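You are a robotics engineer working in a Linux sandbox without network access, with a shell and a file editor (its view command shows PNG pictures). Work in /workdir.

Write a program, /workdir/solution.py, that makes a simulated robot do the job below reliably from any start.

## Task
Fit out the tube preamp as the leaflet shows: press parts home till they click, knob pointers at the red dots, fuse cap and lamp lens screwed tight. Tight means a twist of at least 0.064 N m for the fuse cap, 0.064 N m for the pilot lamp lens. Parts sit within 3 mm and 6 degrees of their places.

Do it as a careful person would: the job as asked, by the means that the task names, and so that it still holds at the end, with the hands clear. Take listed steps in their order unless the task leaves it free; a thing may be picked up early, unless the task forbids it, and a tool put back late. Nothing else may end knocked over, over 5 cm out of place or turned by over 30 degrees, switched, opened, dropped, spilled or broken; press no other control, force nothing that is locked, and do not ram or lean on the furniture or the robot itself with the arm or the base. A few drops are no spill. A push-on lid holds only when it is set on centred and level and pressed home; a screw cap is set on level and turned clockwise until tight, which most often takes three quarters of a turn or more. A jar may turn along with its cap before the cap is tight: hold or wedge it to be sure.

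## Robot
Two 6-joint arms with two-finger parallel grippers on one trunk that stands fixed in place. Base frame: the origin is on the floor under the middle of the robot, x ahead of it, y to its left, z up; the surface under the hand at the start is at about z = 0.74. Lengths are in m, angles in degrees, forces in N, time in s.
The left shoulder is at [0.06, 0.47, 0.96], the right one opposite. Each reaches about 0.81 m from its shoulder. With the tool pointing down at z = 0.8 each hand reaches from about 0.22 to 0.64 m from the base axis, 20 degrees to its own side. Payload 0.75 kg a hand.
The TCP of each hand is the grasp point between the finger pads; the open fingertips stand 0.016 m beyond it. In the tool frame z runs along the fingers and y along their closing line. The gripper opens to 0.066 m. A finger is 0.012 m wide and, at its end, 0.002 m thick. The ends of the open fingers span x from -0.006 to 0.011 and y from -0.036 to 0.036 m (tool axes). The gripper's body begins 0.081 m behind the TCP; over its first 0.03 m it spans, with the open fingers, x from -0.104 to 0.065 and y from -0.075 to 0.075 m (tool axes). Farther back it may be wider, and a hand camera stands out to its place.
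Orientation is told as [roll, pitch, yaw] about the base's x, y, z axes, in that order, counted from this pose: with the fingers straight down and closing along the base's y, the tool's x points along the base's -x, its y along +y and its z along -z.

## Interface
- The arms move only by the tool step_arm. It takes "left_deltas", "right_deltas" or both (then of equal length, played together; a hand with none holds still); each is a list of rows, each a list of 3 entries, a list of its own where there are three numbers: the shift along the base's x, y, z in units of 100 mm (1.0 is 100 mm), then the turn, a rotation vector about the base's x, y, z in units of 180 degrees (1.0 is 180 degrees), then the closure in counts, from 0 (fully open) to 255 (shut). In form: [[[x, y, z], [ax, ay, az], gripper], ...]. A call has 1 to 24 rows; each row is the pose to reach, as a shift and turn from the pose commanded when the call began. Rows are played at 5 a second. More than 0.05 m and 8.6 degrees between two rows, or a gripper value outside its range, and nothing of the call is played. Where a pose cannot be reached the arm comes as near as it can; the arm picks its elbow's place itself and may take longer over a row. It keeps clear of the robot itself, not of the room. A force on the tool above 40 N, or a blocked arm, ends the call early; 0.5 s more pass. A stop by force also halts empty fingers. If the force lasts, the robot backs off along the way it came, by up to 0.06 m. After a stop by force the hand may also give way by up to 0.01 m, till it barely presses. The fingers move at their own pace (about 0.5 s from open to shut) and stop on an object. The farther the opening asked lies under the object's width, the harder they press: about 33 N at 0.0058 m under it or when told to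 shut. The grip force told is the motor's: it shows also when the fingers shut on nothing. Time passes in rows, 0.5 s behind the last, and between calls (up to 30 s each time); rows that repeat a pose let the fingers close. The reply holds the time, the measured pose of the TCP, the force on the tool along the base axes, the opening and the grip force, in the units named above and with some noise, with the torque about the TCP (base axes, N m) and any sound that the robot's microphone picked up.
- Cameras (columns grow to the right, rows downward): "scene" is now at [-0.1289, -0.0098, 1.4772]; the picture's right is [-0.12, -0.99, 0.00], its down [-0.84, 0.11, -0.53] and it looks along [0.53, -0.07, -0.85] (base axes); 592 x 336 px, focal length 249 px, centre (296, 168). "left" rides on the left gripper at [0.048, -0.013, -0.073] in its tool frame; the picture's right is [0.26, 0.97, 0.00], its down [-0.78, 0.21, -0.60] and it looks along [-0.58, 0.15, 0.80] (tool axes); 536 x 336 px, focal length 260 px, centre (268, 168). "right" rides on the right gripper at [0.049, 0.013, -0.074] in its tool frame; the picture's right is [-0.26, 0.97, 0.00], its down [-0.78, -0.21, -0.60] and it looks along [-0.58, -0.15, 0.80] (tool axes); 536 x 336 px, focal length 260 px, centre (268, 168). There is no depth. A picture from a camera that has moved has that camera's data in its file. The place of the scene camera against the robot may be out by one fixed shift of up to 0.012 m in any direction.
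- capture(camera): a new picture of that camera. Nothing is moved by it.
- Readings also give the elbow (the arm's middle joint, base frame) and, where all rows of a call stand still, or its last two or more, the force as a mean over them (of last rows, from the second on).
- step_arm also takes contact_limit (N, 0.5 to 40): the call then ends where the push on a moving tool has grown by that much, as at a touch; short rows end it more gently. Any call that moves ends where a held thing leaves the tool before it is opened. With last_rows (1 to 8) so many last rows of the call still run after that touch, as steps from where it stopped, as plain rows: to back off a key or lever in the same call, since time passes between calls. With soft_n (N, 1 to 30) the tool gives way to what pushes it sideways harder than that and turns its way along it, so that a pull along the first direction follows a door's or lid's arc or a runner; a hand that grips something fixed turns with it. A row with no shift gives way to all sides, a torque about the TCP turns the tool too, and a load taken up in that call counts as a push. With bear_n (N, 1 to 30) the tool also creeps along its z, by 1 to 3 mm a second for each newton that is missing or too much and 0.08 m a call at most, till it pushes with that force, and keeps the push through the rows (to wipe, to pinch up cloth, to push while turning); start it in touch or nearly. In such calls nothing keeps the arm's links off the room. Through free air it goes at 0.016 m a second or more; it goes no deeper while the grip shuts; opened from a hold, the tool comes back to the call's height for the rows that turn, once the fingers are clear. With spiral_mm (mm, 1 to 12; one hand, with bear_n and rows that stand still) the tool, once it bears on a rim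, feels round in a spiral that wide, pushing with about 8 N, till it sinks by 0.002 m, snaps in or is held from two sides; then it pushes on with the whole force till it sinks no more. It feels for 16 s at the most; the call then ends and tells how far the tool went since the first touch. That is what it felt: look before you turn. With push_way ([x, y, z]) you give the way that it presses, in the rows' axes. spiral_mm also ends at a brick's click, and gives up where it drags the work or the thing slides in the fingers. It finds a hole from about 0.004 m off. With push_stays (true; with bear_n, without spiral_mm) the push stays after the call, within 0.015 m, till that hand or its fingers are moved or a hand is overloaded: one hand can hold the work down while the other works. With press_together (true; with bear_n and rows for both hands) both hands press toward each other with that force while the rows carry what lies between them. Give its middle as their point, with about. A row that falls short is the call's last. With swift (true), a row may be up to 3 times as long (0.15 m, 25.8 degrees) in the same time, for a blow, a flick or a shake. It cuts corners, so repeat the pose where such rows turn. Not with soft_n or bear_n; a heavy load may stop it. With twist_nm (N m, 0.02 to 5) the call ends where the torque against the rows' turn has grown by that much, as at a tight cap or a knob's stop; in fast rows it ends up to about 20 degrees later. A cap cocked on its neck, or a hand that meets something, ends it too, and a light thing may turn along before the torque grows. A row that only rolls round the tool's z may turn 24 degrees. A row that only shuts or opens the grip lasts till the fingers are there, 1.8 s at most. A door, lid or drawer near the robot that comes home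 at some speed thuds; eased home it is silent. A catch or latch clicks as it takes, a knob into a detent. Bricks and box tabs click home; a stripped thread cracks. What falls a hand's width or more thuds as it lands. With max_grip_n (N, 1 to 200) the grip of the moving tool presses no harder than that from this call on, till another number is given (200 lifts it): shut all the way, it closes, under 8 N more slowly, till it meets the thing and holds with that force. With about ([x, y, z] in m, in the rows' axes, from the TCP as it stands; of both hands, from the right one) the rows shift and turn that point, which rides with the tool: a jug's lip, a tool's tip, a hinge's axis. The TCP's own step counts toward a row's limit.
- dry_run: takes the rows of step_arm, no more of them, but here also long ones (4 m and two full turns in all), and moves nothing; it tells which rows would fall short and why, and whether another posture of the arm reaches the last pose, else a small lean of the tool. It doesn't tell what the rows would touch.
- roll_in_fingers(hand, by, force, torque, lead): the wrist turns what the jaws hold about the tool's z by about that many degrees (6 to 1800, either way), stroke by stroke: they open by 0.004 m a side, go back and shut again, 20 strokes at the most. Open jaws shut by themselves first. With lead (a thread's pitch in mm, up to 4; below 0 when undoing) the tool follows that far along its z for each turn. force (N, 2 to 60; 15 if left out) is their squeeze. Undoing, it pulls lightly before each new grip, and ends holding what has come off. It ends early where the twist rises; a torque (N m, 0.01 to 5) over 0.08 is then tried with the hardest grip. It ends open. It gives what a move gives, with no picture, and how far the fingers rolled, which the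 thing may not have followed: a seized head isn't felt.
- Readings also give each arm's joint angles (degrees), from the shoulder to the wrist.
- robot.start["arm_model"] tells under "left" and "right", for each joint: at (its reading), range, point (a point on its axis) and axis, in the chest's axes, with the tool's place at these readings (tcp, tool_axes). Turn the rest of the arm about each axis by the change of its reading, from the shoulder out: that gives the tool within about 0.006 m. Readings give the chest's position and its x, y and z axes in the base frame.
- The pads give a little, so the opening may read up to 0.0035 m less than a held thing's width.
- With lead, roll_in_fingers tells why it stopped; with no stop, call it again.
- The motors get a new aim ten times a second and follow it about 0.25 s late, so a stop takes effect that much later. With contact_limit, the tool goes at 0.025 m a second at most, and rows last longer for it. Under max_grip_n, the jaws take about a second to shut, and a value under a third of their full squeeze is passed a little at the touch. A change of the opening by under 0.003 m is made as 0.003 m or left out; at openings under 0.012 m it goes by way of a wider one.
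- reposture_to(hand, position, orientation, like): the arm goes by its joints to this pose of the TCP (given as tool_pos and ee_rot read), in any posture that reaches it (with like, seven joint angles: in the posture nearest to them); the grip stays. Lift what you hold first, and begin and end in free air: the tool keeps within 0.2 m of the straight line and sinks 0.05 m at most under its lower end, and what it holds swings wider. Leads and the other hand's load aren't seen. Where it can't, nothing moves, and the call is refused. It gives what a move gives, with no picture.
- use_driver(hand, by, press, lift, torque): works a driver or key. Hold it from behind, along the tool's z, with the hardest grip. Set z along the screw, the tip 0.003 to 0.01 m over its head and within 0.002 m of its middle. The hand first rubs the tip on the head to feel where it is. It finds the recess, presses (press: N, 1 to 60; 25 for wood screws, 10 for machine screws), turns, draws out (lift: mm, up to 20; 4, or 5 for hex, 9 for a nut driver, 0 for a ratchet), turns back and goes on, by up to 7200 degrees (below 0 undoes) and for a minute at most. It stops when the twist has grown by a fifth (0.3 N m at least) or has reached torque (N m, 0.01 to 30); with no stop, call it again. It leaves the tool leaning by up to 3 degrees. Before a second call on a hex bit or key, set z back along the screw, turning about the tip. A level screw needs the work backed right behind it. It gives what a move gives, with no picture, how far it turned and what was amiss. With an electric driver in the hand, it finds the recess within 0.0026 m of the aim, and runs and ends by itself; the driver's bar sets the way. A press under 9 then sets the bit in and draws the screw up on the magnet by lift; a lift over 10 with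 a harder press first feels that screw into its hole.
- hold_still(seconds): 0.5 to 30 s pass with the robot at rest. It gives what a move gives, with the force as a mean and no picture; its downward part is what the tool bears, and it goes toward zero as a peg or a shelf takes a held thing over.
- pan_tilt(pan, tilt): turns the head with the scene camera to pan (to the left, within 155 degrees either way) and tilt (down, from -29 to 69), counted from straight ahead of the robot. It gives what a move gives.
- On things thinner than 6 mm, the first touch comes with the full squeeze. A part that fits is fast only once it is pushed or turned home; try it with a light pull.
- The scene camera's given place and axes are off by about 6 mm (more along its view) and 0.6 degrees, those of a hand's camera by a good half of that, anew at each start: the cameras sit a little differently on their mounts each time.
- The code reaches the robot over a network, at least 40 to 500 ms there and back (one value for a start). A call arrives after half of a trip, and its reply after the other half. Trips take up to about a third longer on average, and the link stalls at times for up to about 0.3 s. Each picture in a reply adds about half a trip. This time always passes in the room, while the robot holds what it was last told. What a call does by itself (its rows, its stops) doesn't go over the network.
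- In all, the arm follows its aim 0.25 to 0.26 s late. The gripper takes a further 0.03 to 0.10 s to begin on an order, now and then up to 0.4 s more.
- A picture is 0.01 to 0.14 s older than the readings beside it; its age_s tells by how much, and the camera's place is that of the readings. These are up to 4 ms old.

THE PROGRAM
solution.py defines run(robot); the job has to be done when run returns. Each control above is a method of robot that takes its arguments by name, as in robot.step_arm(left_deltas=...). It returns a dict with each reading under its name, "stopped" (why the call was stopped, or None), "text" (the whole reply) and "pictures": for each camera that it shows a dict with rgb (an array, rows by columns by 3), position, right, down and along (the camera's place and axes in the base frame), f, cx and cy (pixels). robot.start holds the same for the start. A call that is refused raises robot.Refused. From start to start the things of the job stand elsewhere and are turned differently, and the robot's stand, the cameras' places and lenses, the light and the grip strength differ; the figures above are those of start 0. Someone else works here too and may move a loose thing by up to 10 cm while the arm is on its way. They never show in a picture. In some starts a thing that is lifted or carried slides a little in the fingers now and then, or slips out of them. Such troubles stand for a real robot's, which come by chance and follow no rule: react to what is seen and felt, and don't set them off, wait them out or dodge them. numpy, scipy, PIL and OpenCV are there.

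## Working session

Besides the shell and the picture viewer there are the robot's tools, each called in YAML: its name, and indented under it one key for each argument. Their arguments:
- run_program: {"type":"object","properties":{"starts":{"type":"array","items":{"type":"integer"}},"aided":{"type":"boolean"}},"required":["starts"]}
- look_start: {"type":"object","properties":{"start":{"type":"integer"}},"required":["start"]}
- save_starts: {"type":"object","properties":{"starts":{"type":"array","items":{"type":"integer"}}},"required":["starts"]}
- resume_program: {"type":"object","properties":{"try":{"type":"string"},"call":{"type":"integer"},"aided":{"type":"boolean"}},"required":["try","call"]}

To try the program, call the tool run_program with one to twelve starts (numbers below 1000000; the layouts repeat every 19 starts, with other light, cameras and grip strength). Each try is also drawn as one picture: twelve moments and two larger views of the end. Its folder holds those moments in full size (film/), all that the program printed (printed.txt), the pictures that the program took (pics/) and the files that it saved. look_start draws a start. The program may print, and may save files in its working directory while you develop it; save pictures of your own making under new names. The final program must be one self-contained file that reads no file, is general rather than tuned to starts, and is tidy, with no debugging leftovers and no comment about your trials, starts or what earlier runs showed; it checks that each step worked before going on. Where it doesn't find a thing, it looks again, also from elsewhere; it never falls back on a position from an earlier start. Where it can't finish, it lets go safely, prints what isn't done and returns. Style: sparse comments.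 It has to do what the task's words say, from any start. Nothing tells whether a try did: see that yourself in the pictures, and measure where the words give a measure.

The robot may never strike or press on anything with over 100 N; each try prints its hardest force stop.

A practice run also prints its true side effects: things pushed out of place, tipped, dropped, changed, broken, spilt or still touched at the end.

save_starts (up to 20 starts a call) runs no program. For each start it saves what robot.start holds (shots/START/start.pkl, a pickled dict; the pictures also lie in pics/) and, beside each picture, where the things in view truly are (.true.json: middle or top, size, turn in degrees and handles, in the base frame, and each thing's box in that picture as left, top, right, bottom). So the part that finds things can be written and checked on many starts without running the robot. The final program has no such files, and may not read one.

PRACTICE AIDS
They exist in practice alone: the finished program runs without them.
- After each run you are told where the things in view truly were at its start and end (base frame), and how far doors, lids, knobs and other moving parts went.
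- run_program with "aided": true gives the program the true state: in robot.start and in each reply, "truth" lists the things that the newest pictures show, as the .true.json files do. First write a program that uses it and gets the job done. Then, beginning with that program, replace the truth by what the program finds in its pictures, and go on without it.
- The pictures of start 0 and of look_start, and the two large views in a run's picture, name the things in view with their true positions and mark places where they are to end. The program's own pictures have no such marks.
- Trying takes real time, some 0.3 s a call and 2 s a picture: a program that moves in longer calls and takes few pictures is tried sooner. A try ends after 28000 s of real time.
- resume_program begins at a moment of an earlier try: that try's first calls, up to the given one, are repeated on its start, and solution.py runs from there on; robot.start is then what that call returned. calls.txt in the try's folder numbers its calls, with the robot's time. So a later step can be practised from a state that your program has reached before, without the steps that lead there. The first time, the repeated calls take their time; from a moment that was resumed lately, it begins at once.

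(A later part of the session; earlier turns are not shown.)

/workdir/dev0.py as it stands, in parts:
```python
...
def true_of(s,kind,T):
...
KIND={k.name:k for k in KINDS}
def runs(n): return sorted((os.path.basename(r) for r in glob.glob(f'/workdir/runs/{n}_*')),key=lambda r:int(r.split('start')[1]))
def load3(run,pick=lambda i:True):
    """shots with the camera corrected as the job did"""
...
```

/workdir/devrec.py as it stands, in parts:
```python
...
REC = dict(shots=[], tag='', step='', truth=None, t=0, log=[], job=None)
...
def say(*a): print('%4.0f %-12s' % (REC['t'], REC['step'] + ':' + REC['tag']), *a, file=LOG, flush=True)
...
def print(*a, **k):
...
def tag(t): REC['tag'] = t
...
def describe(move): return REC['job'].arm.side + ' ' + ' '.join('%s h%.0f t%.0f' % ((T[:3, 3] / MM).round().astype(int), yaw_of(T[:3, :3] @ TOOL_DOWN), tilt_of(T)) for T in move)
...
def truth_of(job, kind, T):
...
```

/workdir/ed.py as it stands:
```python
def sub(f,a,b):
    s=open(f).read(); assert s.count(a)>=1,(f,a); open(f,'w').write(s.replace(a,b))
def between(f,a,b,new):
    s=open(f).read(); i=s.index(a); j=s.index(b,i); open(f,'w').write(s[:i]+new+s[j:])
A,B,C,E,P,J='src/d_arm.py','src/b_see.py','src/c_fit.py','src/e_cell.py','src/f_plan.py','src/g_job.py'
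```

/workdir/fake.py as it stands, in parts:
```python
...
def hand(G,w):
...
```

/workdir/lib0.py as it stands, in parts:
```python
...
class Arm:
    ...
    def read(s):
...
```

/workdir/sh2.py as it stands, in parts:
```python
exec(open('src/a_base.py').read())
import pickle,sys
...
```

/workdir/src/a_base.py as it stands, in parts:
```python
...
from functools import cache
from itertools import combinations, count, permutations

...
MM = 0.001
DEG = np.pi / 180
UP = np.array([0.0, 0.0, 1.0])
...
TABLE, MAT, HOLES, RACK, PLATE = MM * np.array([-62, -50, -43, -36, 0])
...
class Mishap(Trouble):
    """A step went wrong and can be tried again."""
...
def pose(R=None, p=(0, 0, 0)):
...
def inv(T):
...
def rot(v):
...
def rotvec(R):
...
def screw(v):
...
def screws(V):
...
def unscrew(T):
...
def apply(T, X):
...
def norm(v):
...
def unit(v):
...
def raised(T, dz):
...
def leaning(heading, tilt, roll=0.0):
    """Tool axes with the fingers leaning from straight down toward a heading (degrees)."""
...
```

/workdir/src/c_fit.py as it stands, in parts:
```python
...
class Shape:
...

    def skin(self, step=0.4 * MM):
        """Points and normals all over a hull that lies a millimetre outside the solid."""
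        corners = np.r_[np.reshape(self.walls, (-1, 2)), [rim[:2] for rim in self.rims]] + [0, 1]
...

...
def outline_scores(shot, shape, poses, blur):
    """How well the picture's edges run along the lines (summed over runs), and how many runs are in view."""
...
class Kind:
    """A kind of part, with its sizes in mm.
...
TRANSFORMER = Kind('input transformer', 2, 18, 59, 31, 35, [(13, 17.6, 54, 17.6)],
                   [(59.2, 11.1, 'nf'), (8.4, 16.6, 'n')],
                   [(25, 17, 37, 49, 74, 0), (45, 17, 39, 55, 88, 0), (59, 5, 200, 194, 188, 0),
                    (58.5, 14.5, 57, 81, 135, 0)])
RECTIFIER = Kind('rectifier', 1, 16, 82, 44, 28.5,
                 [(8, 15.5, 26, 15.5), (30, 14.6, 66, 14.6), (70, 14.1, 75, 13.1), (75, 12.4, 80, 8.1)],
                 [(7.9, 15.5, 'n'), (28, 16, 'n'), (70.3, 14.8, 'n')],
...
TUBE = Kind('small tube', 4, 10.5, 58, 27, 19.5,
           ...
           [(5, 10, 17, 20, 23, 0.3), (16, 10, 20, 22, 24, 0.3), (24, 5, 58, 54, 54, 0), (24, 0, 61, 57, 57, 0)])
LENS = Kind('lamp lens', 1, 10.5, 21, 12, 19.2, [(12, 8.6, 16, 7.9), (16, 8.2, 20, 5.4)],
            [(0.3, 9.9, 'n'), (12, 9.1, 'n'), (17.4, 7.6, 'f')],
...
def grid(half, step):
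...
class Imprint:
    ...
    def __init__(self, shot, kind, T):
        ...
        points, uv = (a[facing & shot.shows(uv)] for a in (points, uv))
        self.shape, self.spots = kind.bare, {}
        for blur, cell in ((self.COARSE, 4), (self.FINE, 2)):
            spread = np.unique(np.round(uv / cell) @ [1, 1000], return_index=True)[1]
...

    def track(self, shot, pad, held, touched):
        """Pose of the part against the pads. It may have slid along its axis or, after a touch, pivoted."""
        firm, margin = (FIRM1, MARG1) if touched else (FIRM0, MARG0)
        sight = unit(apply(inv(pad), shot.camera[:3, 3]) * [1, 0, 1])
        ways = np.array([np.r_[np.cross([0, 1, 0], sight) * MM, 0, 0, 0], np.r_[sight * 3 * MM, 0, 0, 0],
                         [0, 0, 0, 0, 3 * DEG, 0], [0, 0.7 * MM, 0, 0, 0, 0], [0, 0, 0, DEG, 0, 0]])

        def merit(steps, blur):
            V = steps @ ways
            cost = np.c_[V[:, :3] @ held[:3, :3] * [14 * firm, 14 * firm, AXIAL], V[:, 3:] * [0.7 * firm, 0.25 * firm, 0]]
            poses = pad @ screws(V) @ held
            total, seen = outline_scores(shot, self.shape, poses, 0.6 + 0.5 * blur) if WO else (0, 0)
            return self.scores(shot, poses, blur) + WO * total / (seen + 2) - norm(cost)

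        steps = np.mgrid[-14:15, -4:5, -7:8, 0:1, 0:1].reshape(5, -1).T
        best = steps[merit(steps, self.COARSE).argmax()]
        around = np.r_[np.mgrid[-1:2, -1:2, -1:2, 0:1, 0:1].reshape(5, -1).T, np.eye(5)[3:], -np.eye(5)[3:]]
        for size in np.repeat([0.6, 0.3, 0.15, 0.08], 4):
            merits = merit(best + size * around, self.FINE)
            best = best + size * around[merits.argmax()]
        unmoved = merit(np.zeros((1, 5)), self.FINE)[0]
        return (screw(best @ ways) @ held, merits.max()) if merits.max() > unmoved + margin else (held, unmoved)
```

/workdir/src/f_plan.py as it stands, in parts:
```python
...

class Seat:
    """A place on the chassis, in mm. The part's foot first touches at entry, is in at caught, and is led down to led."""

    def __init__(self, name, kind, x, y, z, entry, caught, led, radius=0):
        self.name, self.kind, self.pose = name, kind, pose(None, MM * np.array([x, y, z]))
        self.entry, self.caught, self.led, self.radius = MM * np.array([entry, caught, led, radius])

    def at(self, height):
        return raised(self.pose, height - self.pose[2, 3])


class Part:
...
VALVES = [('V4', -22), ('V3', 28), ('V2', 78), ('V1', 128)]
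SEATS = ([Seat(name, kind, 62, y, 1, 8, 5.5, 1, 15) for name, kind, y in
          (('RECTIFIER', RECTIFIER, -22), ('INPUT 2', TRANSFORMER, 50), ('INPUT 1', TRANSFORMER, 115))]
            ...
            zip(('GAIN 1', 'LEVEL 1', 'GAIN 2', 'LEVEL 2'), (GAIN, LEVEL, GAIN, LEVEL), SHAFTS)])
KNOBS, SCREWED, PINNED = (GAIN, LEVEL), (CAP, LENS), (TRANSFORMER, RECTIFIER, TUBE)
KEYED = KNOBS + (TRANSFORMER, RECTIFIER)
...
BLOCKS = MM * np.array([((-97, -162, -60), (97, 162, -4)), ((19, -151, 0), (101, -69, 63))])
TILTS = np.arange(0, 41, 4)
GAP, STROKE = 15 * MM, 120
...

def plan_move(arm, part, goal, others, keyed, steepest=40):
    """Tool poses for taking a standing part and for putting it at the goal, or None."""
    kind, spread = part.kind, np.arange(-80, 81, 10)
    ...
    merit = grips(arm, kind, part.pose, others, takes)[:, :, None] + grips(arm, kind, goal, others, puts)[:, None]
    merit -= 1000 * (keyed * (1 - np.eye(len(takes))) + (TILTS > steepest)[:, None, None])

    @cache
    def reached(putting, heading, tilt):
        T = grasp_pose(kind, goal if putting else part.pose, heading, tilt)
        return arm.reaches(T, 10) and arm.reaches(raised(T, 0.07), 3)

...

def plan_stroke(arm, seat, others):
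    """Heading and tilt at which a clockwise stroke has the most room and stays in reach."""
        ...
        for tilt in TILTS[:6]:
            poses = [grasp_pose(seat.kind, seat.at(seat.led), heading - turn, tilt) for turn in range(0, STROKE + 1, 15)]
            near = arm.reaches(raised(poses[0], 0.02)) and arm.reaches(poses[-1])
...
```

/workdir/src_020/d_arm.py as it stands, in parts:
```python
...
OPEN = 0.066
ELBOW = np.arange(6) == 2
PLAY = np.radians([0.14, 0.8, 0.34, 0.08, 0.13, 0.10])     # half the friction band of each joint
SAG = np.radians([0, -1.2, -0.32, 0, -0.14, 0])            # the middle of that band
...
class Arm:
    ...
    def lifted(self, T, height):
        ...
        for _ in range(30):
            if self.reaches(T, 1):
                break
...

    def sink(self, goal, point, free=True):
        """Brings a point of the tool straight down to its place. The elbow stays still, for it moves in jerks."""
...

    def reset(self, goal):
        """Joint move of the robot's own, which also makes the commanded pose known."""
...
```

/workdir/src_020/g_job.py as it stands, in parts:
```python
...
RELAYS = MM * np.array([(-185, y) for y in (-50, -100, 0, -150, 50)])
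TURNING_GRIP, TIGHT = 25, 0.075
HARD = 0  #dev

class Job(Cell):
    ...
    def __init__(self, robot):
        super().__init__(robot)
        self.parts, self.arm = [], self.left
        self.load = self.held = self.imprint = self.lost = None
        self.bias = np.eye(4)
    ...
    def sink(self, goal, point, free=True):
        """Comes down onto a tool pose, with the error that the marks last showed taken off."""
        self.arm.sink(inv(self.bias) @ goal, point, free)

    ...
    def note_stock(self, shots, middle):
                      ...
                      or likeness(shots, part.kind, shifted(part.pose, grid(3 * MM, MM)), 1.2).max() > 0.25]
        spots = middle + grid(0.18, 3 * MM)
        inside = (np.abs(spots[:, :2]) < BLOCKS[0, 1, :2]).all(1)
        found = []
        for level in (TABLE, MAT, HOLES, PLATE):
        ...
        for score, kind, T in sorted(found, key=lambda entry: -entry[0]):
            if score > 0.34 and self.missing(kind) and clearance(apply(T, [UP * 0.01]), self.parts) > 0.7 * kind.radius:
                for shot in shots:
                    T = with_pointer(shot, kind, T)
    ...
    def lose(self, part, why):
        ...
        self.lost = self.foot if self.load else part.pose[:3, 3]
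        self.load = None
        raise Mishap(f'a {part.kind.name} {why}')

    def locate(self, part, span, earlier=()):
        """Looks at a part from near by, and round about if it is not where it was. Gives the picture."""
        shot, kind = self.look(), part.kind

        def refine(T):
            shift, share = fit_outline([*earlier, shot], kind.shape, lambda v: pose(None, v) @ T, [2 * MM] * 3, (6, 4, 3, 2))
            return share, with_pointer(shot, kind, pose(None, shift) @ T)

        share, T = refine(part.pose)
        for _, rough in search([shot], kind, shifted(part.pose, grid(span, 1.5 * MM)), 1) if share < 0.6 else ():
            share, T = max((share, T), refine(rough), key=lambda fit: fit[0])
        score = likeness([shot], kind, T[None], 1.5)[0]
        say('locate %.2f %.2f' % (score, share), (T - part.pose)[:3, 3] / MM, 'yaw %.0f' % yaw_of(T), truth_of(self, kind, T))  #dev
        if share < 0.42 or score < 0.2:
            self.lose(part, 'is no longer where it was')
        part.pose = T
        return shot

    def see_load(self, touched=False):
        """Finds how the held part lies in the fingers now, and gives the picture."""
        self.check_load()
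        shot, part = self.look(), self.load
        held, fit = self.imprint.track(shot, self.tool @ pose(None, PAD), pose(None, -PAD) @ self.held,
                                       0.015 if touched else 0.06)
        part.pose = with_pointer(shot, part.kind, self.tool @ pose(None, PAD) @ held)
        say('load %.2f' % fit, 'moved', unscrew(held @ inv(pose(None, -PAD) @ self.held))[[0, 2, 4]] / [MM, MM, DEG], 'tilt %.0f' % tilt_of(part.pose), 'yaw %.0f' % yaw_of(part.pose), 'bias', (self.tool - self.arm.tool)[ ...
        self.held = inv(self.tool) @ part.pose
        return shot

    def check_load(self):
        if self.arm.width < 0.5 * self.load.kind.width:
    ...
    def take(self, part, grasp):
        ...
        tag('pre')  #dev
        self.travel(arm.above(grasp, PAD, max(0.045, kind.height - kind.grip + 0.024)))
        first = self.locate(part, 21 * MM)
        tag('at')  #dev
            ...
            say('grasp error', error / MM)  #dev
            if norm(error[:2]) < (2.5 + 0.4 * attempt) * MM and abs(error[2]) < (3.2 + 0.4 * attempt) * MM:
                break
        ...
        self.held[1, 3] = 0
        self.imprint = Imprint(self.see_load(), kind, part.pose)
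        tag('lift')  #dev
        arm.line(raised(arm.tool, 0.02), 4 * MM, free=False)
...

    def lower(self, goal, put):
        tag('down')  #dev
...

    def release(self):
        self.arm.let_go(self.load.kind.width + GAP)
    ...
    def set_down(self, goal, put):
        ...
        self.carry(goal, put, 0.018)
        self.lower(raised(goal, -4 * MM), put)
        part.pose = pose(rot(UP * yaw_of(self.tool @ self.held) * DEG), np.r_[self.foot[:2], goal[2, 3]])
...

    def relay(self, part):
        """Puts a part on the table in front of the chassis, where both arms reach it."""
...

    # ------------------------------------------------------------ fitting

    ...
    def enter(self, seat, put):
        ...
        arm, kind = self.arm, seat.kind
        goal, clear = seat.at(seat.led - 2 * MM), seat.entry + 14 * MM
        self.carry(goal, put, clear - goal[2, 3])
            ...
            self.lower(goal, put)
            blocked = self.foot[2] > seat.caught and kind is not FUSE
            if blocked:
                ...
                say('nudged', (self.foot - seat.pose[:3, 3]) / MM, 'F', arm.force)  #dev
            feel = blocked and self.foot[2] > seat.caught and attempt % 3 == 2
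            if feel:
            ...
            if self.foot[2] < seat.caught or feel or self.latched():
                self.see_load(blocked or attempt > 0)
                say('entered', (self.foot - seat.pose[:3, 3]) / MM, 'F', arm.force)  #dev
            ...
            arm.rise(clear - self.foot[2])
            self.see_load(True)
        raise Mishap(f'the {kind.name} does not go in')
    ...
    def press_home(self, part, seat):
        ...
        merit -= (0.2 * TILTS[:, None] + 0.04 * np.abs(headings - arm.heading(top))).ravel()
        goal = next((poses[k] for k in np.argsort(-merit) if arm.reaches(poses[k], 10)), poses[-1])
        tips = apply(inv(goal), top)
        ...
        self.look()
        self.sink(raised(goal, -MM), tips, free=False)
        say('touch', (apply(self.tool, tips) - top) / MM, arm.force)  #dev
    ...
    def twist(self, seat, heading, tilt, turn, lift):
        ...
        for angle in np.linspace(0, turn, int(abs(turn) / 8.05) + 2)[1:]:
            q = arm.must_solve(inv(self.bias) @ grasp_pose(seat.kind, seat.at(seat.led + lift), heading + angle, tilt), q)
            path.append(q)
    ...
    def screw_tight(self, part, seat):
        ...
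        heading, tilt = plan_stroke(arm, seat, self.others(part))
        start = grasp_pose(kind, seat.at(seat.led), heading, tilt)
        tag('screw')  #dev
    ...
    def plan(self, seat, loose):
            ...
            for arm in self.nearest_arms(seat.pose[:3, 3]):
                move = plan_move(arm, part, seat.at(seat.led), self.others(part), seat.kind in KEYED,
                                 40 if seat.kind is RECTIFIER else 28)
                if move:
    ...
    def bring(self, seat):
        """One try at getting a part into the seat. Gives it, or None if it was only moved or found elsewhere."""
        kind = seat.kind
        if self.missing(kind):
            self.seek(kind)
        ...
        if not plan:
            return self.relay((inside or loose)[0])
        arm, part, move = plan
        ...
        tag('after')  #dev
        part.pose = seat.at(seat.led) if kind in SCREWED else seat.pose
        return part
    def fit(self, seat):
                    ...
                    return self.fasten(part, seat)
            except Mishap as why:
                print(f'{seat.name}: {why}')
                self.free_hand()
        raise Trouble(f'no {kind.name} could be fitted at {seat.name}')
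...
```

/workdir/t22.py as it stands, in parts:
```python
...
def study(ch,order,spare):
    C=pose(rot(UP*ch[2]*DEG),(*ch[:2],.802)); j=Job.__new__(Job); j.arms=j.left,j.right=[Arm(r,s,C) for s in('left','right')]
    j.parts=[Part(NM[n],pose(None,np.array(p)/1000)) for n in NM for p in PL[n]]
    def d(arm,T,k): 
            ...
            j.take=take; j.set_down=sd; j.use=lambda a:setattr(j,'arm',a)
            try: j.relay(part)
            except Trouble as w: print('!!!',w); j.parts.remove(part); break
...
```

View /workdir/v/a.png

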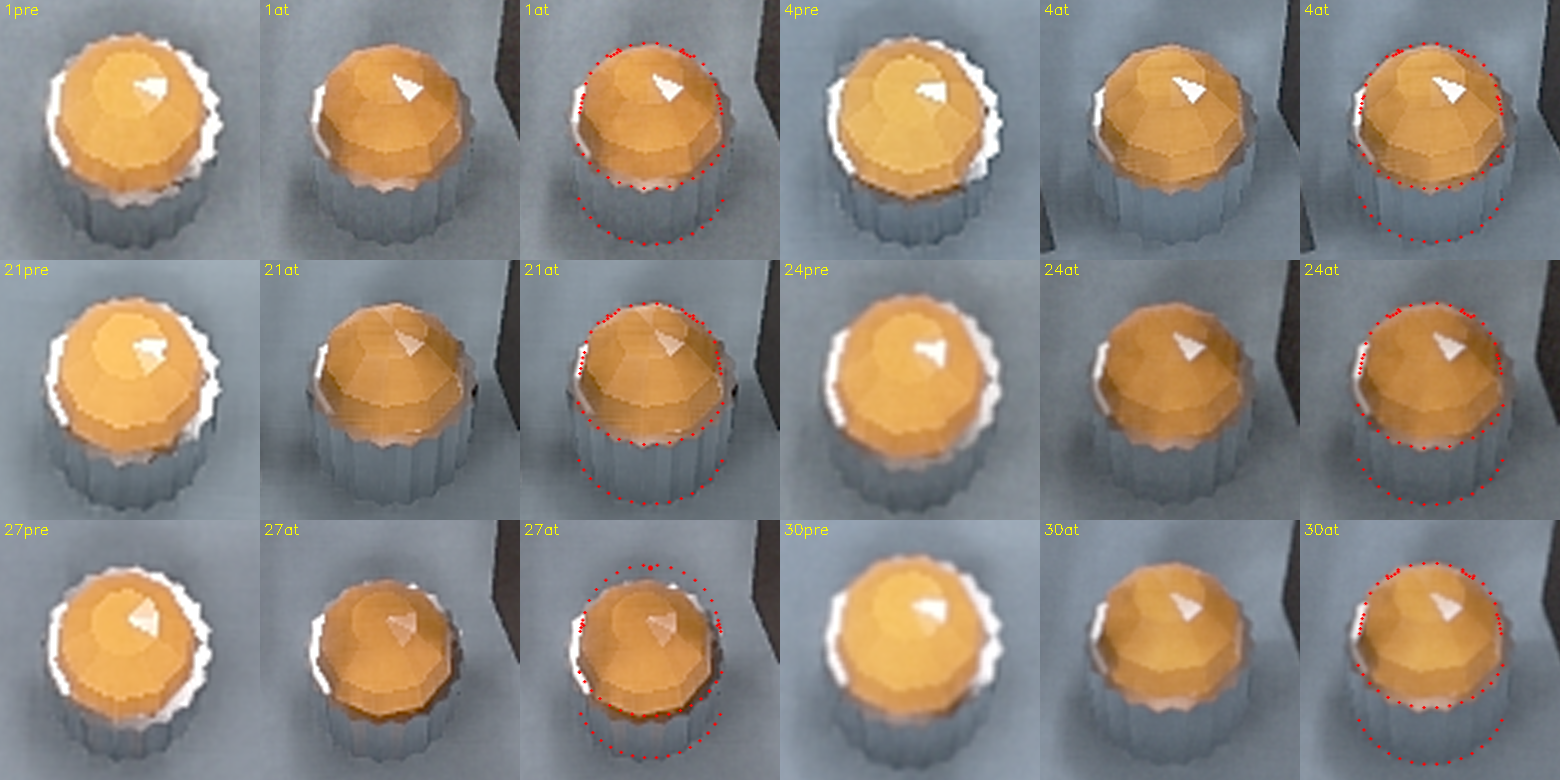

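```bash
cd /workdir && cat > t32.py <<'E'
from dev0 import *
import collections,dev0
from multiprocessing import Pool
L2=Kind('lamp lens', 1, 10.5, 21, 12, 19.2, [(12, 8.6, 16, 7.9), (16, 8.2, 20, 5.4)],[(0.3, 9.9, 'n'), (12, 9.1, 'n'), (17.4, 7.6, 'f'),(12,10.1,'f')],LENS.tints)
L3=Kind('lamp lens', 1, 10.5, 21, 12, 19.2, [(1,10.1,12,10.1),(12, 8.6, 16, 7.9), (16, 8.2, 20, 5.4)],[(0.3, 9.9, 'n'), (12, 9.1, 'n'), (17.4, 7.6, 'f')],LENS.tints)
def locate(shot,kind,P,span,earlier,sz,level):
    def refine(T):
        if sz: T=raised(T,level-T[2,3])
        shift,share=fit_outline([*earlier,shot],kind.shape,lambda v:pose(None,v)@T,[2*MM,2*MM,(sz or 2)*MM],(6,4,3,2))
        T=pose(None,shift)@T
        return share+likeness([shot],kind,T[None],1.5)[0]-8*norm((T-P)[:3,3]),T
    return max([refine(P)]+[refine(r) for _,r in search([shot],kind,shifted(P,grid(span,1.5*MM)),1)],key=lambda f:f[0])
def one(run):
    S=load3(run,lambda m:m['tag'] in('pre','at','shut','high')); out=[]
    for i,s in enumerate(S):
        if s.tag!='shut': continue
        j=max(k for k in range(i) if S[k].tag=='pre'); p=[p for p in s.parts if p[3]][0]; k=KIND[p[0]]
        P0=min((x for x in S[j].parts if x[0]==p[0]),key=lambda x:norm((x[1]-p[1])[:3,3]))[1]
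        level=min((TABLE,MAT,HOLES),key=lambda z:abs(z-P0[2,3])); row=[]
        hi=S[i+1]; marks=hi.tag=='high' and norm(hi.bias-np.eye(4)).max()>0
        for kk,sz in ((k,0),(k,1.2),(k,.6))+(((L2,0),(L2,1.2),(L3,0),(L3,1.2)) if k is LENS else ()):
            m,T=locate(S[j],kk,P0,21*MM,[],sz,level); ms=[m]
            for x in S[j+1:i]: m,T=locate(x,kk,T,9*MM,[S[j]],sz,level); ms.append(m)
            held=inv(s.hand)@T; held[1,3]=0; W=hi.hand@held; tr=true_of(hi,k,W) if marks else None
            u=unit(hi.hand[:2,2]-hi.hand[:2,0]*2); e=(apply(W,UP*k.height/2)-tr[0])/MM if tr else np.full(3,np.nan)
            row.append((min(ms),(T[2,3]-level)/MM,e[:2]@u,e[2]))
        out.append((run,k.name,np.array(row)))
    return out
if __name__=='__main__':
    with Pool(2) as p: R=sum(p.map(one,runs('020'),1),[])
    import warnings; warnings.simplefilter('ignore')
    for k in KINDS:
        X=np.array([r[2] for r in R if r[1]==k.name]); X=X[~(np.abs(X[:,0,3])>3)] if k is not LENS else X
        print('%-17s'%k.name,len(X),' | '.join('m%.2f dz%+.1f±%.1f r%+.1f±%.1f z%+.1f±%.1f'%(X[:,i,0].min(),X[:,i,1].mean(),X[:,i,1].std(),np.nanmean(X[:,i,2]),np.nanstd(X[:,i,2]),np.nanmean(X[:,i,3]),np.nanstd(X[:,i,3])) for i in range(3)))
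    for r in R:
        if 'lens' in r[1]: print(r[0],r[2][:,1].round(1),r[2][:,0])
E
time python3 t32.py
```

```text
input transformer 22 m1.12 dz+0.5±1.1 r-0.6±0.5 z+0.7±0.5 | m1.12 dz+0.5±1.0 r-0.6±0.5 z+0.8±0.6 | m1.05 dz+0.4±0.9 r-0.6±0.5 z+0.7±0.5
rectifier         10 m0.77 dz+0.7±1.1 r+nan±nan z+nan±nan | m0.79 dz+0.1±0.5 r+nan±nan z+nan±nan | m0.79 dz+0.2±0.5 r+nan±nan z+nan±nan
small tube        48 m0.99 dz+0.2±0.7 r-0.1±0.5 z-0.2±0.5 | m1.01 dz+0.1±0.6 r-0.1±0.5 z-0.2±0.5 | m1.00 dz+0.1±0.4 r-0.0±0.6 z-0.3±0.6
tube shield       91 m0.90 dz+0.5±0.9 r-0.4±0.7 z+0.3±0.8 | m0.87 dz+0.3±0.7 r-0.3±0.9 z+0.1±0.8 | m0.89 dz+0.3±0.6 r-0.2±0.9 z+0.0±0.8
fuse              12 m1.27 dz-0.1±0.9 r-0.1±0.6 z-0.2±0.8 | m1.27 dz-0.0±0.7 r-0.1±0.6 z-0.1±0.7 | m1.27 dz-0.0±0.4 r-0.1±0.5 z-0.1±0.6
fuse cap          12 m1.25 dz+0.8±1.1 r+nan±nan z+nan±nan | m1.26 dz+0.7±0.9 r+nan±nan z+nan±nan | m1.30 dz+0.4±0.6 r+nan±nan z+nan±nan
lamp lens         14 m0.95 dz+0.2±0.8 r+nan±nan z+nan±nan | m0.97 dz+0.1±0.6 r+nan±nan z+nan±nan | m1.00 dz+0.0±0.3 r+nan±nan z+nan±nan
gain knob         39 m1.01 dz+0.8±0.9 r-0.6±0.6 z+0.3±0.5 | m1.01 dz+0.6±0.7 r-0.6±0.6 z+0.2±0.4 | m0.98 dz+0.4±0.4 r-0.5±0.7 z+0.1±0.4
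level knob        36 m1.18 dz+0.3±1.0 r-0.0±0.6 z-0.1±0.8 | m1.14 dz+0.2±0.8 r-0.0±0.6 z-0.1±0.7 | m1.13 dz+0.1±0.4 r+0.0±0.5 z-0.2±0.8
020_start1 [-1.  -0.9 -0.5 -1.  -1.  -1.  -0.9] [1.06 1.06 1.06 1.22 1.23 1.06 1.11]
020_start1 [ 0.2  0.1 -0.1  0.6  0.3  0.1  0.1] [1.11 1.08 1.07 1.11 1.1  1.13 1.11]
020_start4 [1.  0.8 0.5 1.  0.6 1.1 0.8] [1.14 1.1  1.16 1.19 1.18 1.24 1.15]
020_start4 [-0.1 -0.  -0.  -0.3 -0.2 -0.3 -0.2] [1.15 1.15 1.15 1.17 1.21 1.13 1.13]
020_start21 [0.7 0.5 0.3 0.6 0.6 0.5 0.5] [0.95 1.05 1.17 1.11 1.16 1.2  1.15]
020_start22 [0.1 0.2 0.  0.5 0.3 0.  0. ] [1.18 1.21 1.21 1.2  1.22 1.25 1.14]
020_start24 [0.4 0.3 0.2 0.5 0.3 0.3 0.2] [1.16 1.16 1.13 1.01 1.15 0.94 0.85]
020_start25 [ 0.4  0.2  0.1 -0.1  0.  -0.6  0.1] [1.12 1.06 1.01 0.95 1.12 0.89 0.93]
020_start26 [1.3 0.8 0.3 1.2 0.6 0.6 0.5] [1.06 1.01 1.   1.09 1.13 1.02 1.01]
020_start27 [-1.1 -0.7 -0.4 -2.4 -0.8  0.5 -1. ] [1.02 0.97 1.09 0.9  0.98 0.92 0.94]
020_start28 [1.5 1.2 0.7 1.4 1.1 1.2 0.9] [1.1  1.1  1.1  1.16 1.12 1.1  1.07]
020_start29 [0.5 0.4 0.2 0.6 0.4 0.5 0.4] [1.06 1.16 1.17 1.09 1.09 1.2  1.2 ]
020_start30 [-0.7 -0.5 -0.3 -0.7 -0.6 -0.9 -0.8] [1.12 1.07 1.07 1.1  1.1  1.11 1.16]
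020_start31 [-0.8 -0.7 -0.4 -0.9 -0.8 -0.9 -0.7] [1.1  1.1  1.09 1.21 1.2  1.1  1.1 ]
real	0m45.146s
user	1m17.640s
sys	0m7.642s
```

```bash
cd /workdir && python3 - <<'E'
from ed import *
# tracker
between(C,'    def track(self, shot, pad, held, touched):','\n\n# -----','PLACEHOLDER') if 0 else None
s=open(C).read(); i=s.index('    def track(self, shot, pad, held, touched):')
open(C,'w').write(s[:i]+'''    def track(self, shot, pad, held, touched):
        """Pose of the part against the pads. It may have slid along its axis or, after a touch, pivoted."""
        firm, margin = (1.5, 0.03) if touched else (3, 0.08)
        sight = unit(apply(inv(pad), shot.camera[:3, 3]) * [1, 0, 1])
        ways = np.array([np.r_[np.cross([0, 1, 0], sight) * MM, 0, 0, 0], np.r_[sight * 3 * MM, 0, 0, 0],
                         [0, 0, 0, 0, 3 * DEG, 0], [0, 0.7 * MM, 0, 0, 0, 0], [0, 0, 0, DEG, 0, 0]])

        def merit(steps, blur):
            V = steps @ ways
            cost = np.c_[V[:, :3] @ held[:3, :3] * [14 * firm, 14 * firm, 8], V[:, 3:] * [0.7, 0.25, 0] * firm]
            poses = pad @ screws(V) @ held
            total, seen = outline_scores(shot, self.kind.bare, poses, 0.6 + 0.5 * blur)
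            return self.scores(shot, poses, blur) + (self.kind is not FUSE) * total / (seen + 2) - norm(cost)

        steps = np.mgrid[-14:15, -4:5, -7:8, 0:1, 0:1].reshape(5, -1).T
        best = steps[merit(steps, self.COARSE).argmax()]
        around = np.r_[np.mgrid[-1:2, -1:2, -1:2, 0:1, 0:1].reshape(5, -1).T, np.eye(5)[3:], -np.eye(5)[3:]]
        for size in np.repeat([0.6, 0.3, 0.15, 0.08], 4):
            merits = merit(best + size * around, self.FINE)
            best = best + size * around[merits.argmax()]
        unmoved = merit(np.zeros((1, 5)), self.FINE)[0]
        REC['fit'] = merits.max(), unmoved  #dev
        return screw(best @ ways) @ held if merits.max() > unmoved + margin else held
''')
sub(C,"        self.shape, self.spots = kind.bare, {}\n","        self.kind, self.spots = kind, {}\n")
sub(C,"    def skin(self, step=0.4 * MM):","    @cache\n    def skin(self, step=0.4 * MM):")
sub(C,"LENS = Kind('lamp lens', 1, 10.5, 21, 12, 19.2,","LENS = Kind('lamp lens', 1, 10.5, 21, 11, 19.2,")
# arm
sub(A,"ELBOW = np.arange(6) == 2\n","SHOULDER, ELBOW = np.arange(6) == 1, np.arange(6) == 2\n")
sub(A,"            if self.reaches(T, 1):","            if self.reaches(T, 9):")
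between(A,'    def sink(self, goal, point, free=True):','    def reset(','''    def sink(self, goal, point, beyond=None):
        """Brings a point of the tool straight down to its place. The elbow stays still, for it moves in jerks.

        Where a touch is expected, the hand goes on beyond that place by the shoulder alone, so that it does not skid.
        """
        def gap(q):
            return (apply(self.at(q), point) - apply(goal, point))[2]

        if norm(rotvec(self.at(self.steer(self.q, goal, point)) @ inv(goal))) > 2 * DEG:
            self.line(self.above(goal, point, gap(self.q)))
        free, target = beyond is None, self.steer(self.q, goal, point)
        lift = SHOULDER * DEG / (gap(target + SHOULDER * DEG) - gap(target))
        early, end = (4 * MM, -beyond) if beyond else (0, 0)
        over = raised(self.at(target + early * lift), -early)
        heights = np.linspace(gap(self.q), end, int(abs(gap(self.q) - end) / ((7 if free else 3) * MM)) + 2)[1:]
        return self.follow([self.steer(self.q, raised(over, height), point) if height > early else target + height * lift
                            for height in heights], free, ELBOW)

''')
# plan
between(P,'class Seat:','    def at(self','''class Seat:
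    """A place on the chassis, in mm.

    Heights of the part's foot: at home, led down to, caught, where it stands on the rim, and clear of everything.
    """

    def __init__(self, name, kind, x, y, heights, radius=0):
        home, self.led, self.caught, self.rim, self.entry = MM * np.array(heights)
        self.name, self.kind, self.radius, self.pose = name, kind, radius * MM, pose(None, (x * MM, y * MM, home))

''')
between(P,'SEATS = (','KNOBS, SCREWED','''SEATS = ([Seat(name, kind, 62, y, (1, 0.5, 5.5, 8, 8), 15) for name, kind, y in
          (('INPUT 2', TRANSFORMER, 50), ('INPUT 1', TRANSFORMER, 115), ('RECTIFIER', RECTIFIER, -22))]
         + [Seat(name, TUBE, 2, y, (1, 0.5, 5.5, 7.6, 8), 12) for name, y in VALVES]
         + [Seat(name, SHIELD, 2, y, (0.5, 24, 43, 24, 59)) for name, y in VALVES]
         + [Seat('FUSE', FUSE, -58, -131, (0, 11, 16.5, 11, 21), 10),
            Seat('POWER', LENS, -58, -83, (2, 2, 6.6, 7.4, 15), 8), Seat('FUSE', CAP, -58, -131, (12.3, 12, 19, 21, 31))]
         + [Seat(name, kind, -62, y, (3, 4, 8.5, 12, 12), 4) for name, kind, y in
            zip(('GAIN 1', 'LEVEL 1', 'GAIN 2', 'LEVEL 2'), (GAIN, LEVEL, GAIN, LEVEL), SHAFTS)])
''')
sub(P,"TILTS = np.arange(0, 41, 4)","TILTS = np.arange(0, 49, 4)")
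sub(P,'''def plan_move(arm, part, goal, others, keyed, steepest=40):
    """Tool poses for taking a standing part and for putting it at the goal, or None."""''','''def plan_move(arm, part, goal, others, keyed, setbacks, steepest=48):
    """Tool poses for taking a standing part and for putting it at the goal, or None. Each setback varies the choice."""''')
sub(P,"[:, None, None])\n\n    @cache","[:, None, None])\n    merit += min(setbacks, 2.5) * np.random.default_rng(setbacks).random(merit.shape)\n\n    @cache")
sub(P,"return arm.reaches(T, 10) and arm.reaches(raised(T, 0.07), 3)","return arm.reaches(T, 15) and arm.reaches(raised(T, 0.07), 0)")
sub(P,"poses = [grasp_pose(seat.kind, seat.at(seat.led), heading - turn, tilt) for turn in range(0, STROKE + 1, 15)]","poses = [stroke_pose(seat, heading - turn, tilt) for turn in range(0, STROKE + 1, 15)]")
sub(P,"def plan_stroke(","""def stroke_pose(seat, heading, tilt):
    return grasp_pose(seat.kind, seat.at(seat.led + 3 * MM), heading, tilt)


def plan_stroke(""")
# job
sub(J,"inv(self.bias) @ grasp_pose(seat.kind, seat.at(seat.led + lift), heading + angle, tilt), q)","inv(self.bias) @ raised(stroke_pose(seat, heading + angle, tilt), lift), q)")
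sub(J,"start = grasp_pose(kind, seat.at(seat.led), heading, tilt)","start = stroke_pose(seat, heading, tilt)")
sub(J,"TURNING_GRIP, TIGHT = 25, 0.075\n","# Aims of the tries at a seat, away from the shoulder: this is where sight and arm are least sure.\nOUTWARD = MM * np.array([-0.3, -1.3, 0.6, -0.6, -2.3, 1.4, -1.3, -0.3])\nTURNING_GRIP, TIGHT = 25, 0.075\n")
sub(J,"        self.parts, self.arm = [], self.left\n","        self.parts, self.losses, self.arm, self.setbacks = [], [], self.left, 0\n")
sub(J,"""    def sink(self, goal, point, free=True):""","""    def sink(self, goal, point, beyond=None):""")
sub(J,"self.arm.sink(inv(self.bias) @ goal, point, free)","self.arm.sink(inv(self.bias) @ goal, point, beyond)")
sub(J,"""        spots = middle + grid(0.18, 3 * MM)
""","""        spots = middle + grid(0.18, 3 * MM)
        spots = spots[np.minimum(*[arm.distance(spots) for arm in self.arms]) < 0.79]
""")
sub(J,"""            if score > 0.34 and self.missing(kind) and clearance(apply(T, [UP * 0.01]), self.parts) > 0.7 * kind.radius:
""","""            needed = 0.34 + 0.02 * sum(norm(T[:3, 3] - spot) < 0.012 for spot in self.losses)
            if score > needed and self.missing(kind) and clearance(apply(T, [UP * 0.01]), self.parts) > 0.7 * kind.radius:
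""")
sub(J,"        self.load = None\n        raise Mishap(f'a {part","        self.losses.append(self.lost)\n        self.load = None\n        raise Mishap(f'a {part")
between(J,'    def locate(self','    def check_load','''    def locate(self, part, span, earlier=()):
        """Looks at a part from near by, within a span round where it was. Gives the picture."""
        shot, kind = self.look(), part.kind

        def refine(T):
            shift, share = fit_outline([*earlier, shot], kind.shape, lambda v: pose(None, v) @ T, [2 * MM] * 3, (6, 4, 3, 2))
            T = with_pointer(shot, kind, pose(None, shift) @ T)
            return share + likeness([shot], kind, T[None], 1.5)[0] - 8 * norm((T - part.pose)[:3, 3]), T

        rough = search([shot], kind, shifted(part.pose, grid(span, 1.5 * MM)), 1)
        merit, T = max(map(refine, [part.pose] + [T for _, T in rough]), key=lambda fit: fit[0])
        say('locate %.2f' % merit, (T - part.pose)[:3, 3] / MM, 'yaw %.0f' % yaw_of(T), truth_of(self, kind, T))  #dev
        if merit < 0.66:
            self.lose(part, 'is no longer where it was')
        part.pose = T
        return shot

    def see_load(self, touched=False):
        """Finds how the held part lies in the fingers now."""
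        self.check_load()
        shot, part, pad = self.look(), self.load, self.tool @ pose(None, PAD)
        pad = self.tool @ pose(None, PAD)
        held = self.imprint.track(shot, pad, pose(None, -PAD) @ self.held, touched)
        part.pose = with_pointer(shot, part.kind, pad @ held)
        say('load %.2f %.2f' % REC['fit'], 'moved', unscrew(held @ inv(pose(None, -PAD) @ self.held))[[0, 2, 4]] / [MM, MM, DEG], 'tilt %.0f' % tilt_of(part.pose), 'yaw %.0f' % yaw_of(part.pose), 'bias', (self.tool - self.arm.tool)[:3, 3] / MM, truth_of(self, part.kind, part.pose))  #dev
        self.held, self.imprint = inv(self.tool) @ part.pose, Imprint(shot, part.kind, part.pose)

''')
sub(J,"        shot, part, pad = self.look(), self.load, self.tool @ pose(None, PAD)\n","        shot, part = self.look(), self.load\n")
sub(J,"""        self.travel(arm.above(grasp, PAD, max(0.045, kind.height - kind.grip + 0.024)))
""","""        height = max(0.045, kind.height - kind.grip + 0.024)
        back = height * max(0, tilt_of(grasp) - 16) / 32 * unit(grasp[:3, 2] * [1, 1, 0])
        self.travel(pose(None, -back) @ arm.above(grasp, PAD, height))
""")
sub(J,"if norm(error[:2]) < (2.5 + 0.4 * attempt) * MM and abs(error[2]) < (3.2 + 0.4 * attempt) * MM:","if max(norm(error[:2]), abs(error[2] + 0.5 * MM)) < (2.7 + 0.4 * attempt) * MM:")
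sub(J,"        self.imprint = Imprint(self.see_load(), kind, part.pose)\n","        self.see_load()\n")
between(J,'    def lower(self, goal, put):','    def release','''    def lower(self, goal, put, beyond):
        tag('down')  #dev
        self.sink(self.holding(goal, put), self.held[:3, 3], beyond)
        say('lowered', (self.foot - goal[:3, 3]) / MM, 'tilt %.1f' % tilt_of(self.tool @ self.held), 'F', self.arm.force)  #dev
        self.check_load()

''')
sub(J,"self.lower(raised(goal, -4 * MM), put)","self.lower(goal, put, 4 * MM)")
between(J,'    def relay(self, part):','    # ------------------------------------------------------------ fitting','''    def relay(self, loose):
        """Puts one of the parts on the table in front of the chassis, where both arms reach it."""
        for part in loose:
            keyed = part.kind in KEYED
            for turn, spot, arm in product(sorted(range(-160, 181, 20), key=abs) if keyed else [0],
                                           self.free_spots(part)[:2], self.nearest_arms(part.pose[:3, 3])):
                goal = pose(rot(UP * turn * DEG), (*spot, TABLE))
                move = plan_move(arm, part, goal, self.others(part), keyed, self.setbacks)
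                if move:
                    self.use(arm)
                    say('relay', describe(move))  #dev
                    if self.take(part, move[0]):
                        self.set_down(goal, move[1])
                    return
        self.lose(loose[0], 'stands where no hand can take it')

''')
sub('src/a_base.py',"combinations, count, permutations","combinations, count, permutations, product")
between(J,'        goal, clear = seat.at(seat.led - 2 * MM)','            blocked = ','''        rim, clear = seat.at(seat.rim), seat.entry + 14 * MM
        outward = leaning(arm.heading(rim[:3, 3]), 90)[:, 2] * (0.5 if kind is FUSE else 1)
        self.carry(rim, put, clear - seat.rim)
        for attempt, shift in enumerate(np.tile(OUTWARD, 3 if kind is FUSE else 1)):
            self.lower(pose(None, shift * outward) @ rim, put, seat.rim - seat.led)
''')
sub(J,"attempt % 3 == 2","attempt % 4 == 3")
sub(J,"self.see_load(blocked or attempt > 0)","self.see_load(True)")
sub(J,"if arm.reaches(poses[k], 10)), poses[-1])","if arm.reaches(poses[k], 16)), poses[-1])")
sub(J,"self.sink(raised(goal, -MM), tips, free=False)","self.sink(raised(goal, 2 * MM), tips, 3 * MM)")
sub(J,"""seat.kind in KEYED,
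                                 40 if seat.kind is RECTIFIER else 28)""","""seat.kind in KEYED,
                                 self.setbacks, 48 if seat.kind is RECTIFIER else 28)""")
sub(J,"return self.relay((inside or loose)[0])","return self.relay(inside or loose)")
sub(J,"part.pose = seat.at(seat.led) if kind in SCREWED else seat.pose","part.pose = raised(seat.pose, 2.5 * MM * (kind in SCREWED))")
sub(J,"""        kind = seat.kind
        for _ in range(12):""","""        kind, self.setbacks = seat.kind, 0
        for _ in range(14):""")
sub(J,"""            except Mishap as why:
                print(f'{seat.name}: {why}')
""","""            except (Mishap, self.robot.Refused) as why:
                print(f'{seat.name}: {why}')
                self.setbacks += 1
""")
s=open('t22.py').read().replace("j.relay(part)","j.relay(loose)").replace("j.parts=[","j.setbacks=0; j.losses=[]; j.load=None; j.parts=[",1); open('t22.py','w').write(s)
E
python3 t22.py "[(.539,.029,-3),(.539,.064,3),(.515,.029,3),(.545,.07,-4)]" "list(range(18))" | grep -v -E "tube +V[123]|fuse|lens"
```

```text
(0.539, 0.029, -3)
input transformer  INPUT 2   l h -30 t24 e 72 c  9 | h -30 t24 e 37 c 12
input transformer  INPUT 1   l h -30 t20 e 60 c 13 | h -30 t20 e 50 c 11
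rectifier          RECTIFIER l h -20 t40 e 66 c 13 | h -20 t40 e 38 c  5
small tube         V4        l h -10 t24 e111 c 13 | h -41 t24 e 41 c  8
tube shield        V4        r h  20 t28 e 81 c 13 | h  48 t28 e 41 c  9
   relay                     r h  60 t12 e 41 c 10 | h  61 t12 e 80 c 37
tube shield        V3        l h -60 t16 e 78 c 39 | h -38 t16 e 40 c  9
   relay                     r h  20 t20 e 44 c 11 | h  61 t20 e 89 c 38
tube shield        V2        l h -60 t 8 e 67 c 35 | h -34 t 8 e 40 c  9
   relay                     r h  50 t28 e 39 c 16 | h  61 t28 e 96 c 38
tube shield        V1        l h -60 t 4 e 61 c 34 | h -40 t 4 e 47 c  9
   relay                     r h  60 t 4 e 82 c 11 | h  60 t 4 e 70 c 23
gain knob          GAIN 1    l h -40 t 0 e 55 c 23 | h -40 t 0 e 69 c 13
   relay                     r h  60 t 0 e 89 c 16 | h  60 t 0 e 64 c 23
level knob         LEVEL 1   l h -50 t 4 e 62 c 24 | h -50 t 4 e 63 c  9
gain knob          GAIN 2    r h  50 t24 e 87 c 12 | h  50 t24 e 40 c 12
level knob         LEVEL 2   r h  50 t12 e 83 c 46 | h  50 t12 e 38 c 12
(0.539, 0.064, 3)
input transformer  INPUT 2   l h -30 t16 e 77 c 14 | h -30 t16 e 36 c 13
input transformer  INPUT 1   l h -30 t20 e 75 c 13 | h -30 t20 e 65 c 11
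rectifier          RECTIFIER l h -60 t32 e 56 c 28 | h -60 t32 e 38 c  8
small tube         V4        l h -20 t16 e113 c 13 | h -45 t16 e 36 c  9
   relay                     r h  30 t16 e 43 c 12 | h  55 t16 e 79 c 40
tube shield        V4        l h -60 t20 e 86 c 38 | h -45 t20 e 44 c  9
   relay                     r h  50 t24 e 40 c 12 | h  55 t24 e 88 c 41
tube shield        V3        l h -60 t12 e 77 c 37 | h -41 t12 e 47 c  9
   relay                     r h  20 t32 e 40 c 15 | h  55 t32 e 95 c 41
tube shield        V2        l h -60 t 4 e 66 c 34 | h -38 t 4 e 48 c  9
   relay                     r h  40 t40 e 36 c 16 | h  55 t40 e102 c 41
tube shield        V1        l h -60 t 0 e 60 c 32 | h -33 t 0 e 56 c  9
   relay                     r h  50 t 4 e 70 c 11 | h  50 t 4 e 63 c 24
gain knob          GAIN 1    l h -40 t 0 e 60 c 23 | h -40 t 0 e 79 c 13
   relay                     r h  50 t 0 e 76 c 18 | h  50 t 0 e 56 c 23
level knob         LEVEL 1   l h -50 t 4 e 66 c 24 | h -50 t 4 e 73 c  9
   relay                     r h  40 t 4 e 42 c  9 | h  40 t 4 e 63 c 25
gain knob          GAIN 2    l h -40 t 4 e 66 c 25 | h -40 t 4 e 56 c 11
level knob         LEVEL 2   r h  50 t20 e 77 c 57 | h  50 t20 e 42 c 11
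(0.515, 0.029, 3)
input transformer  INPUT 2   l h -20 t20 e 88 c 12 | h -20 t20 e 44 c 12
input transformer  INPUT 1   l h -30 t20 e 80 c 13 | h -30 t20 e 66 c 11
rectifier          RECTIFIER l h -60 t32 e 66 c 28 | h -60 t32 e 37 c  8
small tube         V4        l h -20 t20 e120 c 15 | h -48 t20 e 42 c  8
tube shield        V4        r h  20 t24 e 74 c 11 | h  43 t24 e 42 c  9
   relay                     r h  60 t12 e 37 c 10 | h  55 t12 e 88 c 39
tube shield        V3        l h -60 t12 e 70 c 37 | h -45 t12 e 44 c  9
   relay                     r h  20 t20 e 37 c 11 | h  55 t20 e 96 c 40
tube shield        V2        l h -60 t 4 e 58 c 34 | h -42 t 4 e 47 c  9
   relay                     r h  50 t32 e 40 c 20 | h  55 t32 e107 c 41
tube shield        V1        l h -60 t 0 e 50 c 32 | h -38 t 0 e 56 c  9
   relay                     r h  50 t 4 e 84 c 11 | h  50 t 4 e 79 c 24
gain knob          GAIN 1    l h -40 t 0 e 51 c 23 | h -40 t 0 e 79 c 13
   relay                     r h  50 t 0 e 88 c 18 | h  50 t 0 e 74 c 23
level knob         LEVEL 1   l h -50 t 4 e 58 c 24 | h -50 t 4 e 71 c  9
gain knob          GAIN 2    r h  40 t20 e 83 c 11 | h  40 t20 e 44 c 12
level knob         LEVEL 2   r h  50 t 8 e 77 c 40 | h  50 t 8 e 41 c 13
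(0.545, 0.07, -4)
input transformer  INPUT 2   l h -20 t20 e 67 c 12 | h -20 t20 e 39 c 12
input transformer  INPUT 1   l h -30 t20 e 61 c 13 | h -30 t20 e 56 c 11
rectifier          RECTIFIER l h -20 t32 e 54 c 24 | h -20 t32 e 38 c  5
small tube         V4        l h -10 t16 e104 c 13 | h -37 t16 e 37 c  9
   relay                     r h  40 t 8 e 42 c 14 | h  63 t 8 e 58 c 35
tube shield        V4        l h -50 t20 e 93 c 42 | h -37 t20 e 45 c  9
   relay                     r h  60 t16 e 35 c 14 | h  63 t16 e 70 c 36
tube shield        V3        l h -50 t12 e 85 c 40 | h -33 t12 e 44 c  9
   relay                     r h  30 t24 e 43 c 17 | h  63 t24 e 80 c 36
tube shield        V2        l h -50 t 4 e 75 c 36 | h -39 t 4 e 42 c  9
   relay                     r h  50 t32 e 36 c 20 | h  63 t32 e 88 c 36
tube shield        V1        l h -50 t 0 e 70 c 33 | h -35 t 0 e 47 c  9
   relay                     r h  70 t 0 e 68 c 10 | h  70 t 0 e 42 c 23
gain knob          GAIN 1    l h -30 t 0 e 70 c 23 | h -30 t 0 e 76 c 13
   relay                     r h  50 t 0 e 81 c 18 | h  50 t 0 e 42 c 23
level knob         LEVEL 1   l h -50 t 4 e 75 c 24 | h -50 t 4 e 71 c  9
   relay                     r h  50 t 4 e 51 c  9 | h  50 t 4 e 51 c 24
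gain knob          GAIN 2    l h -30 t 0 e 70 c 23 | h -30 t 0 e 50 c 10
level knob         LEVEL 2   r h  60 t24 e 88 c 66 | h  60 t24 e 43 c 12
```

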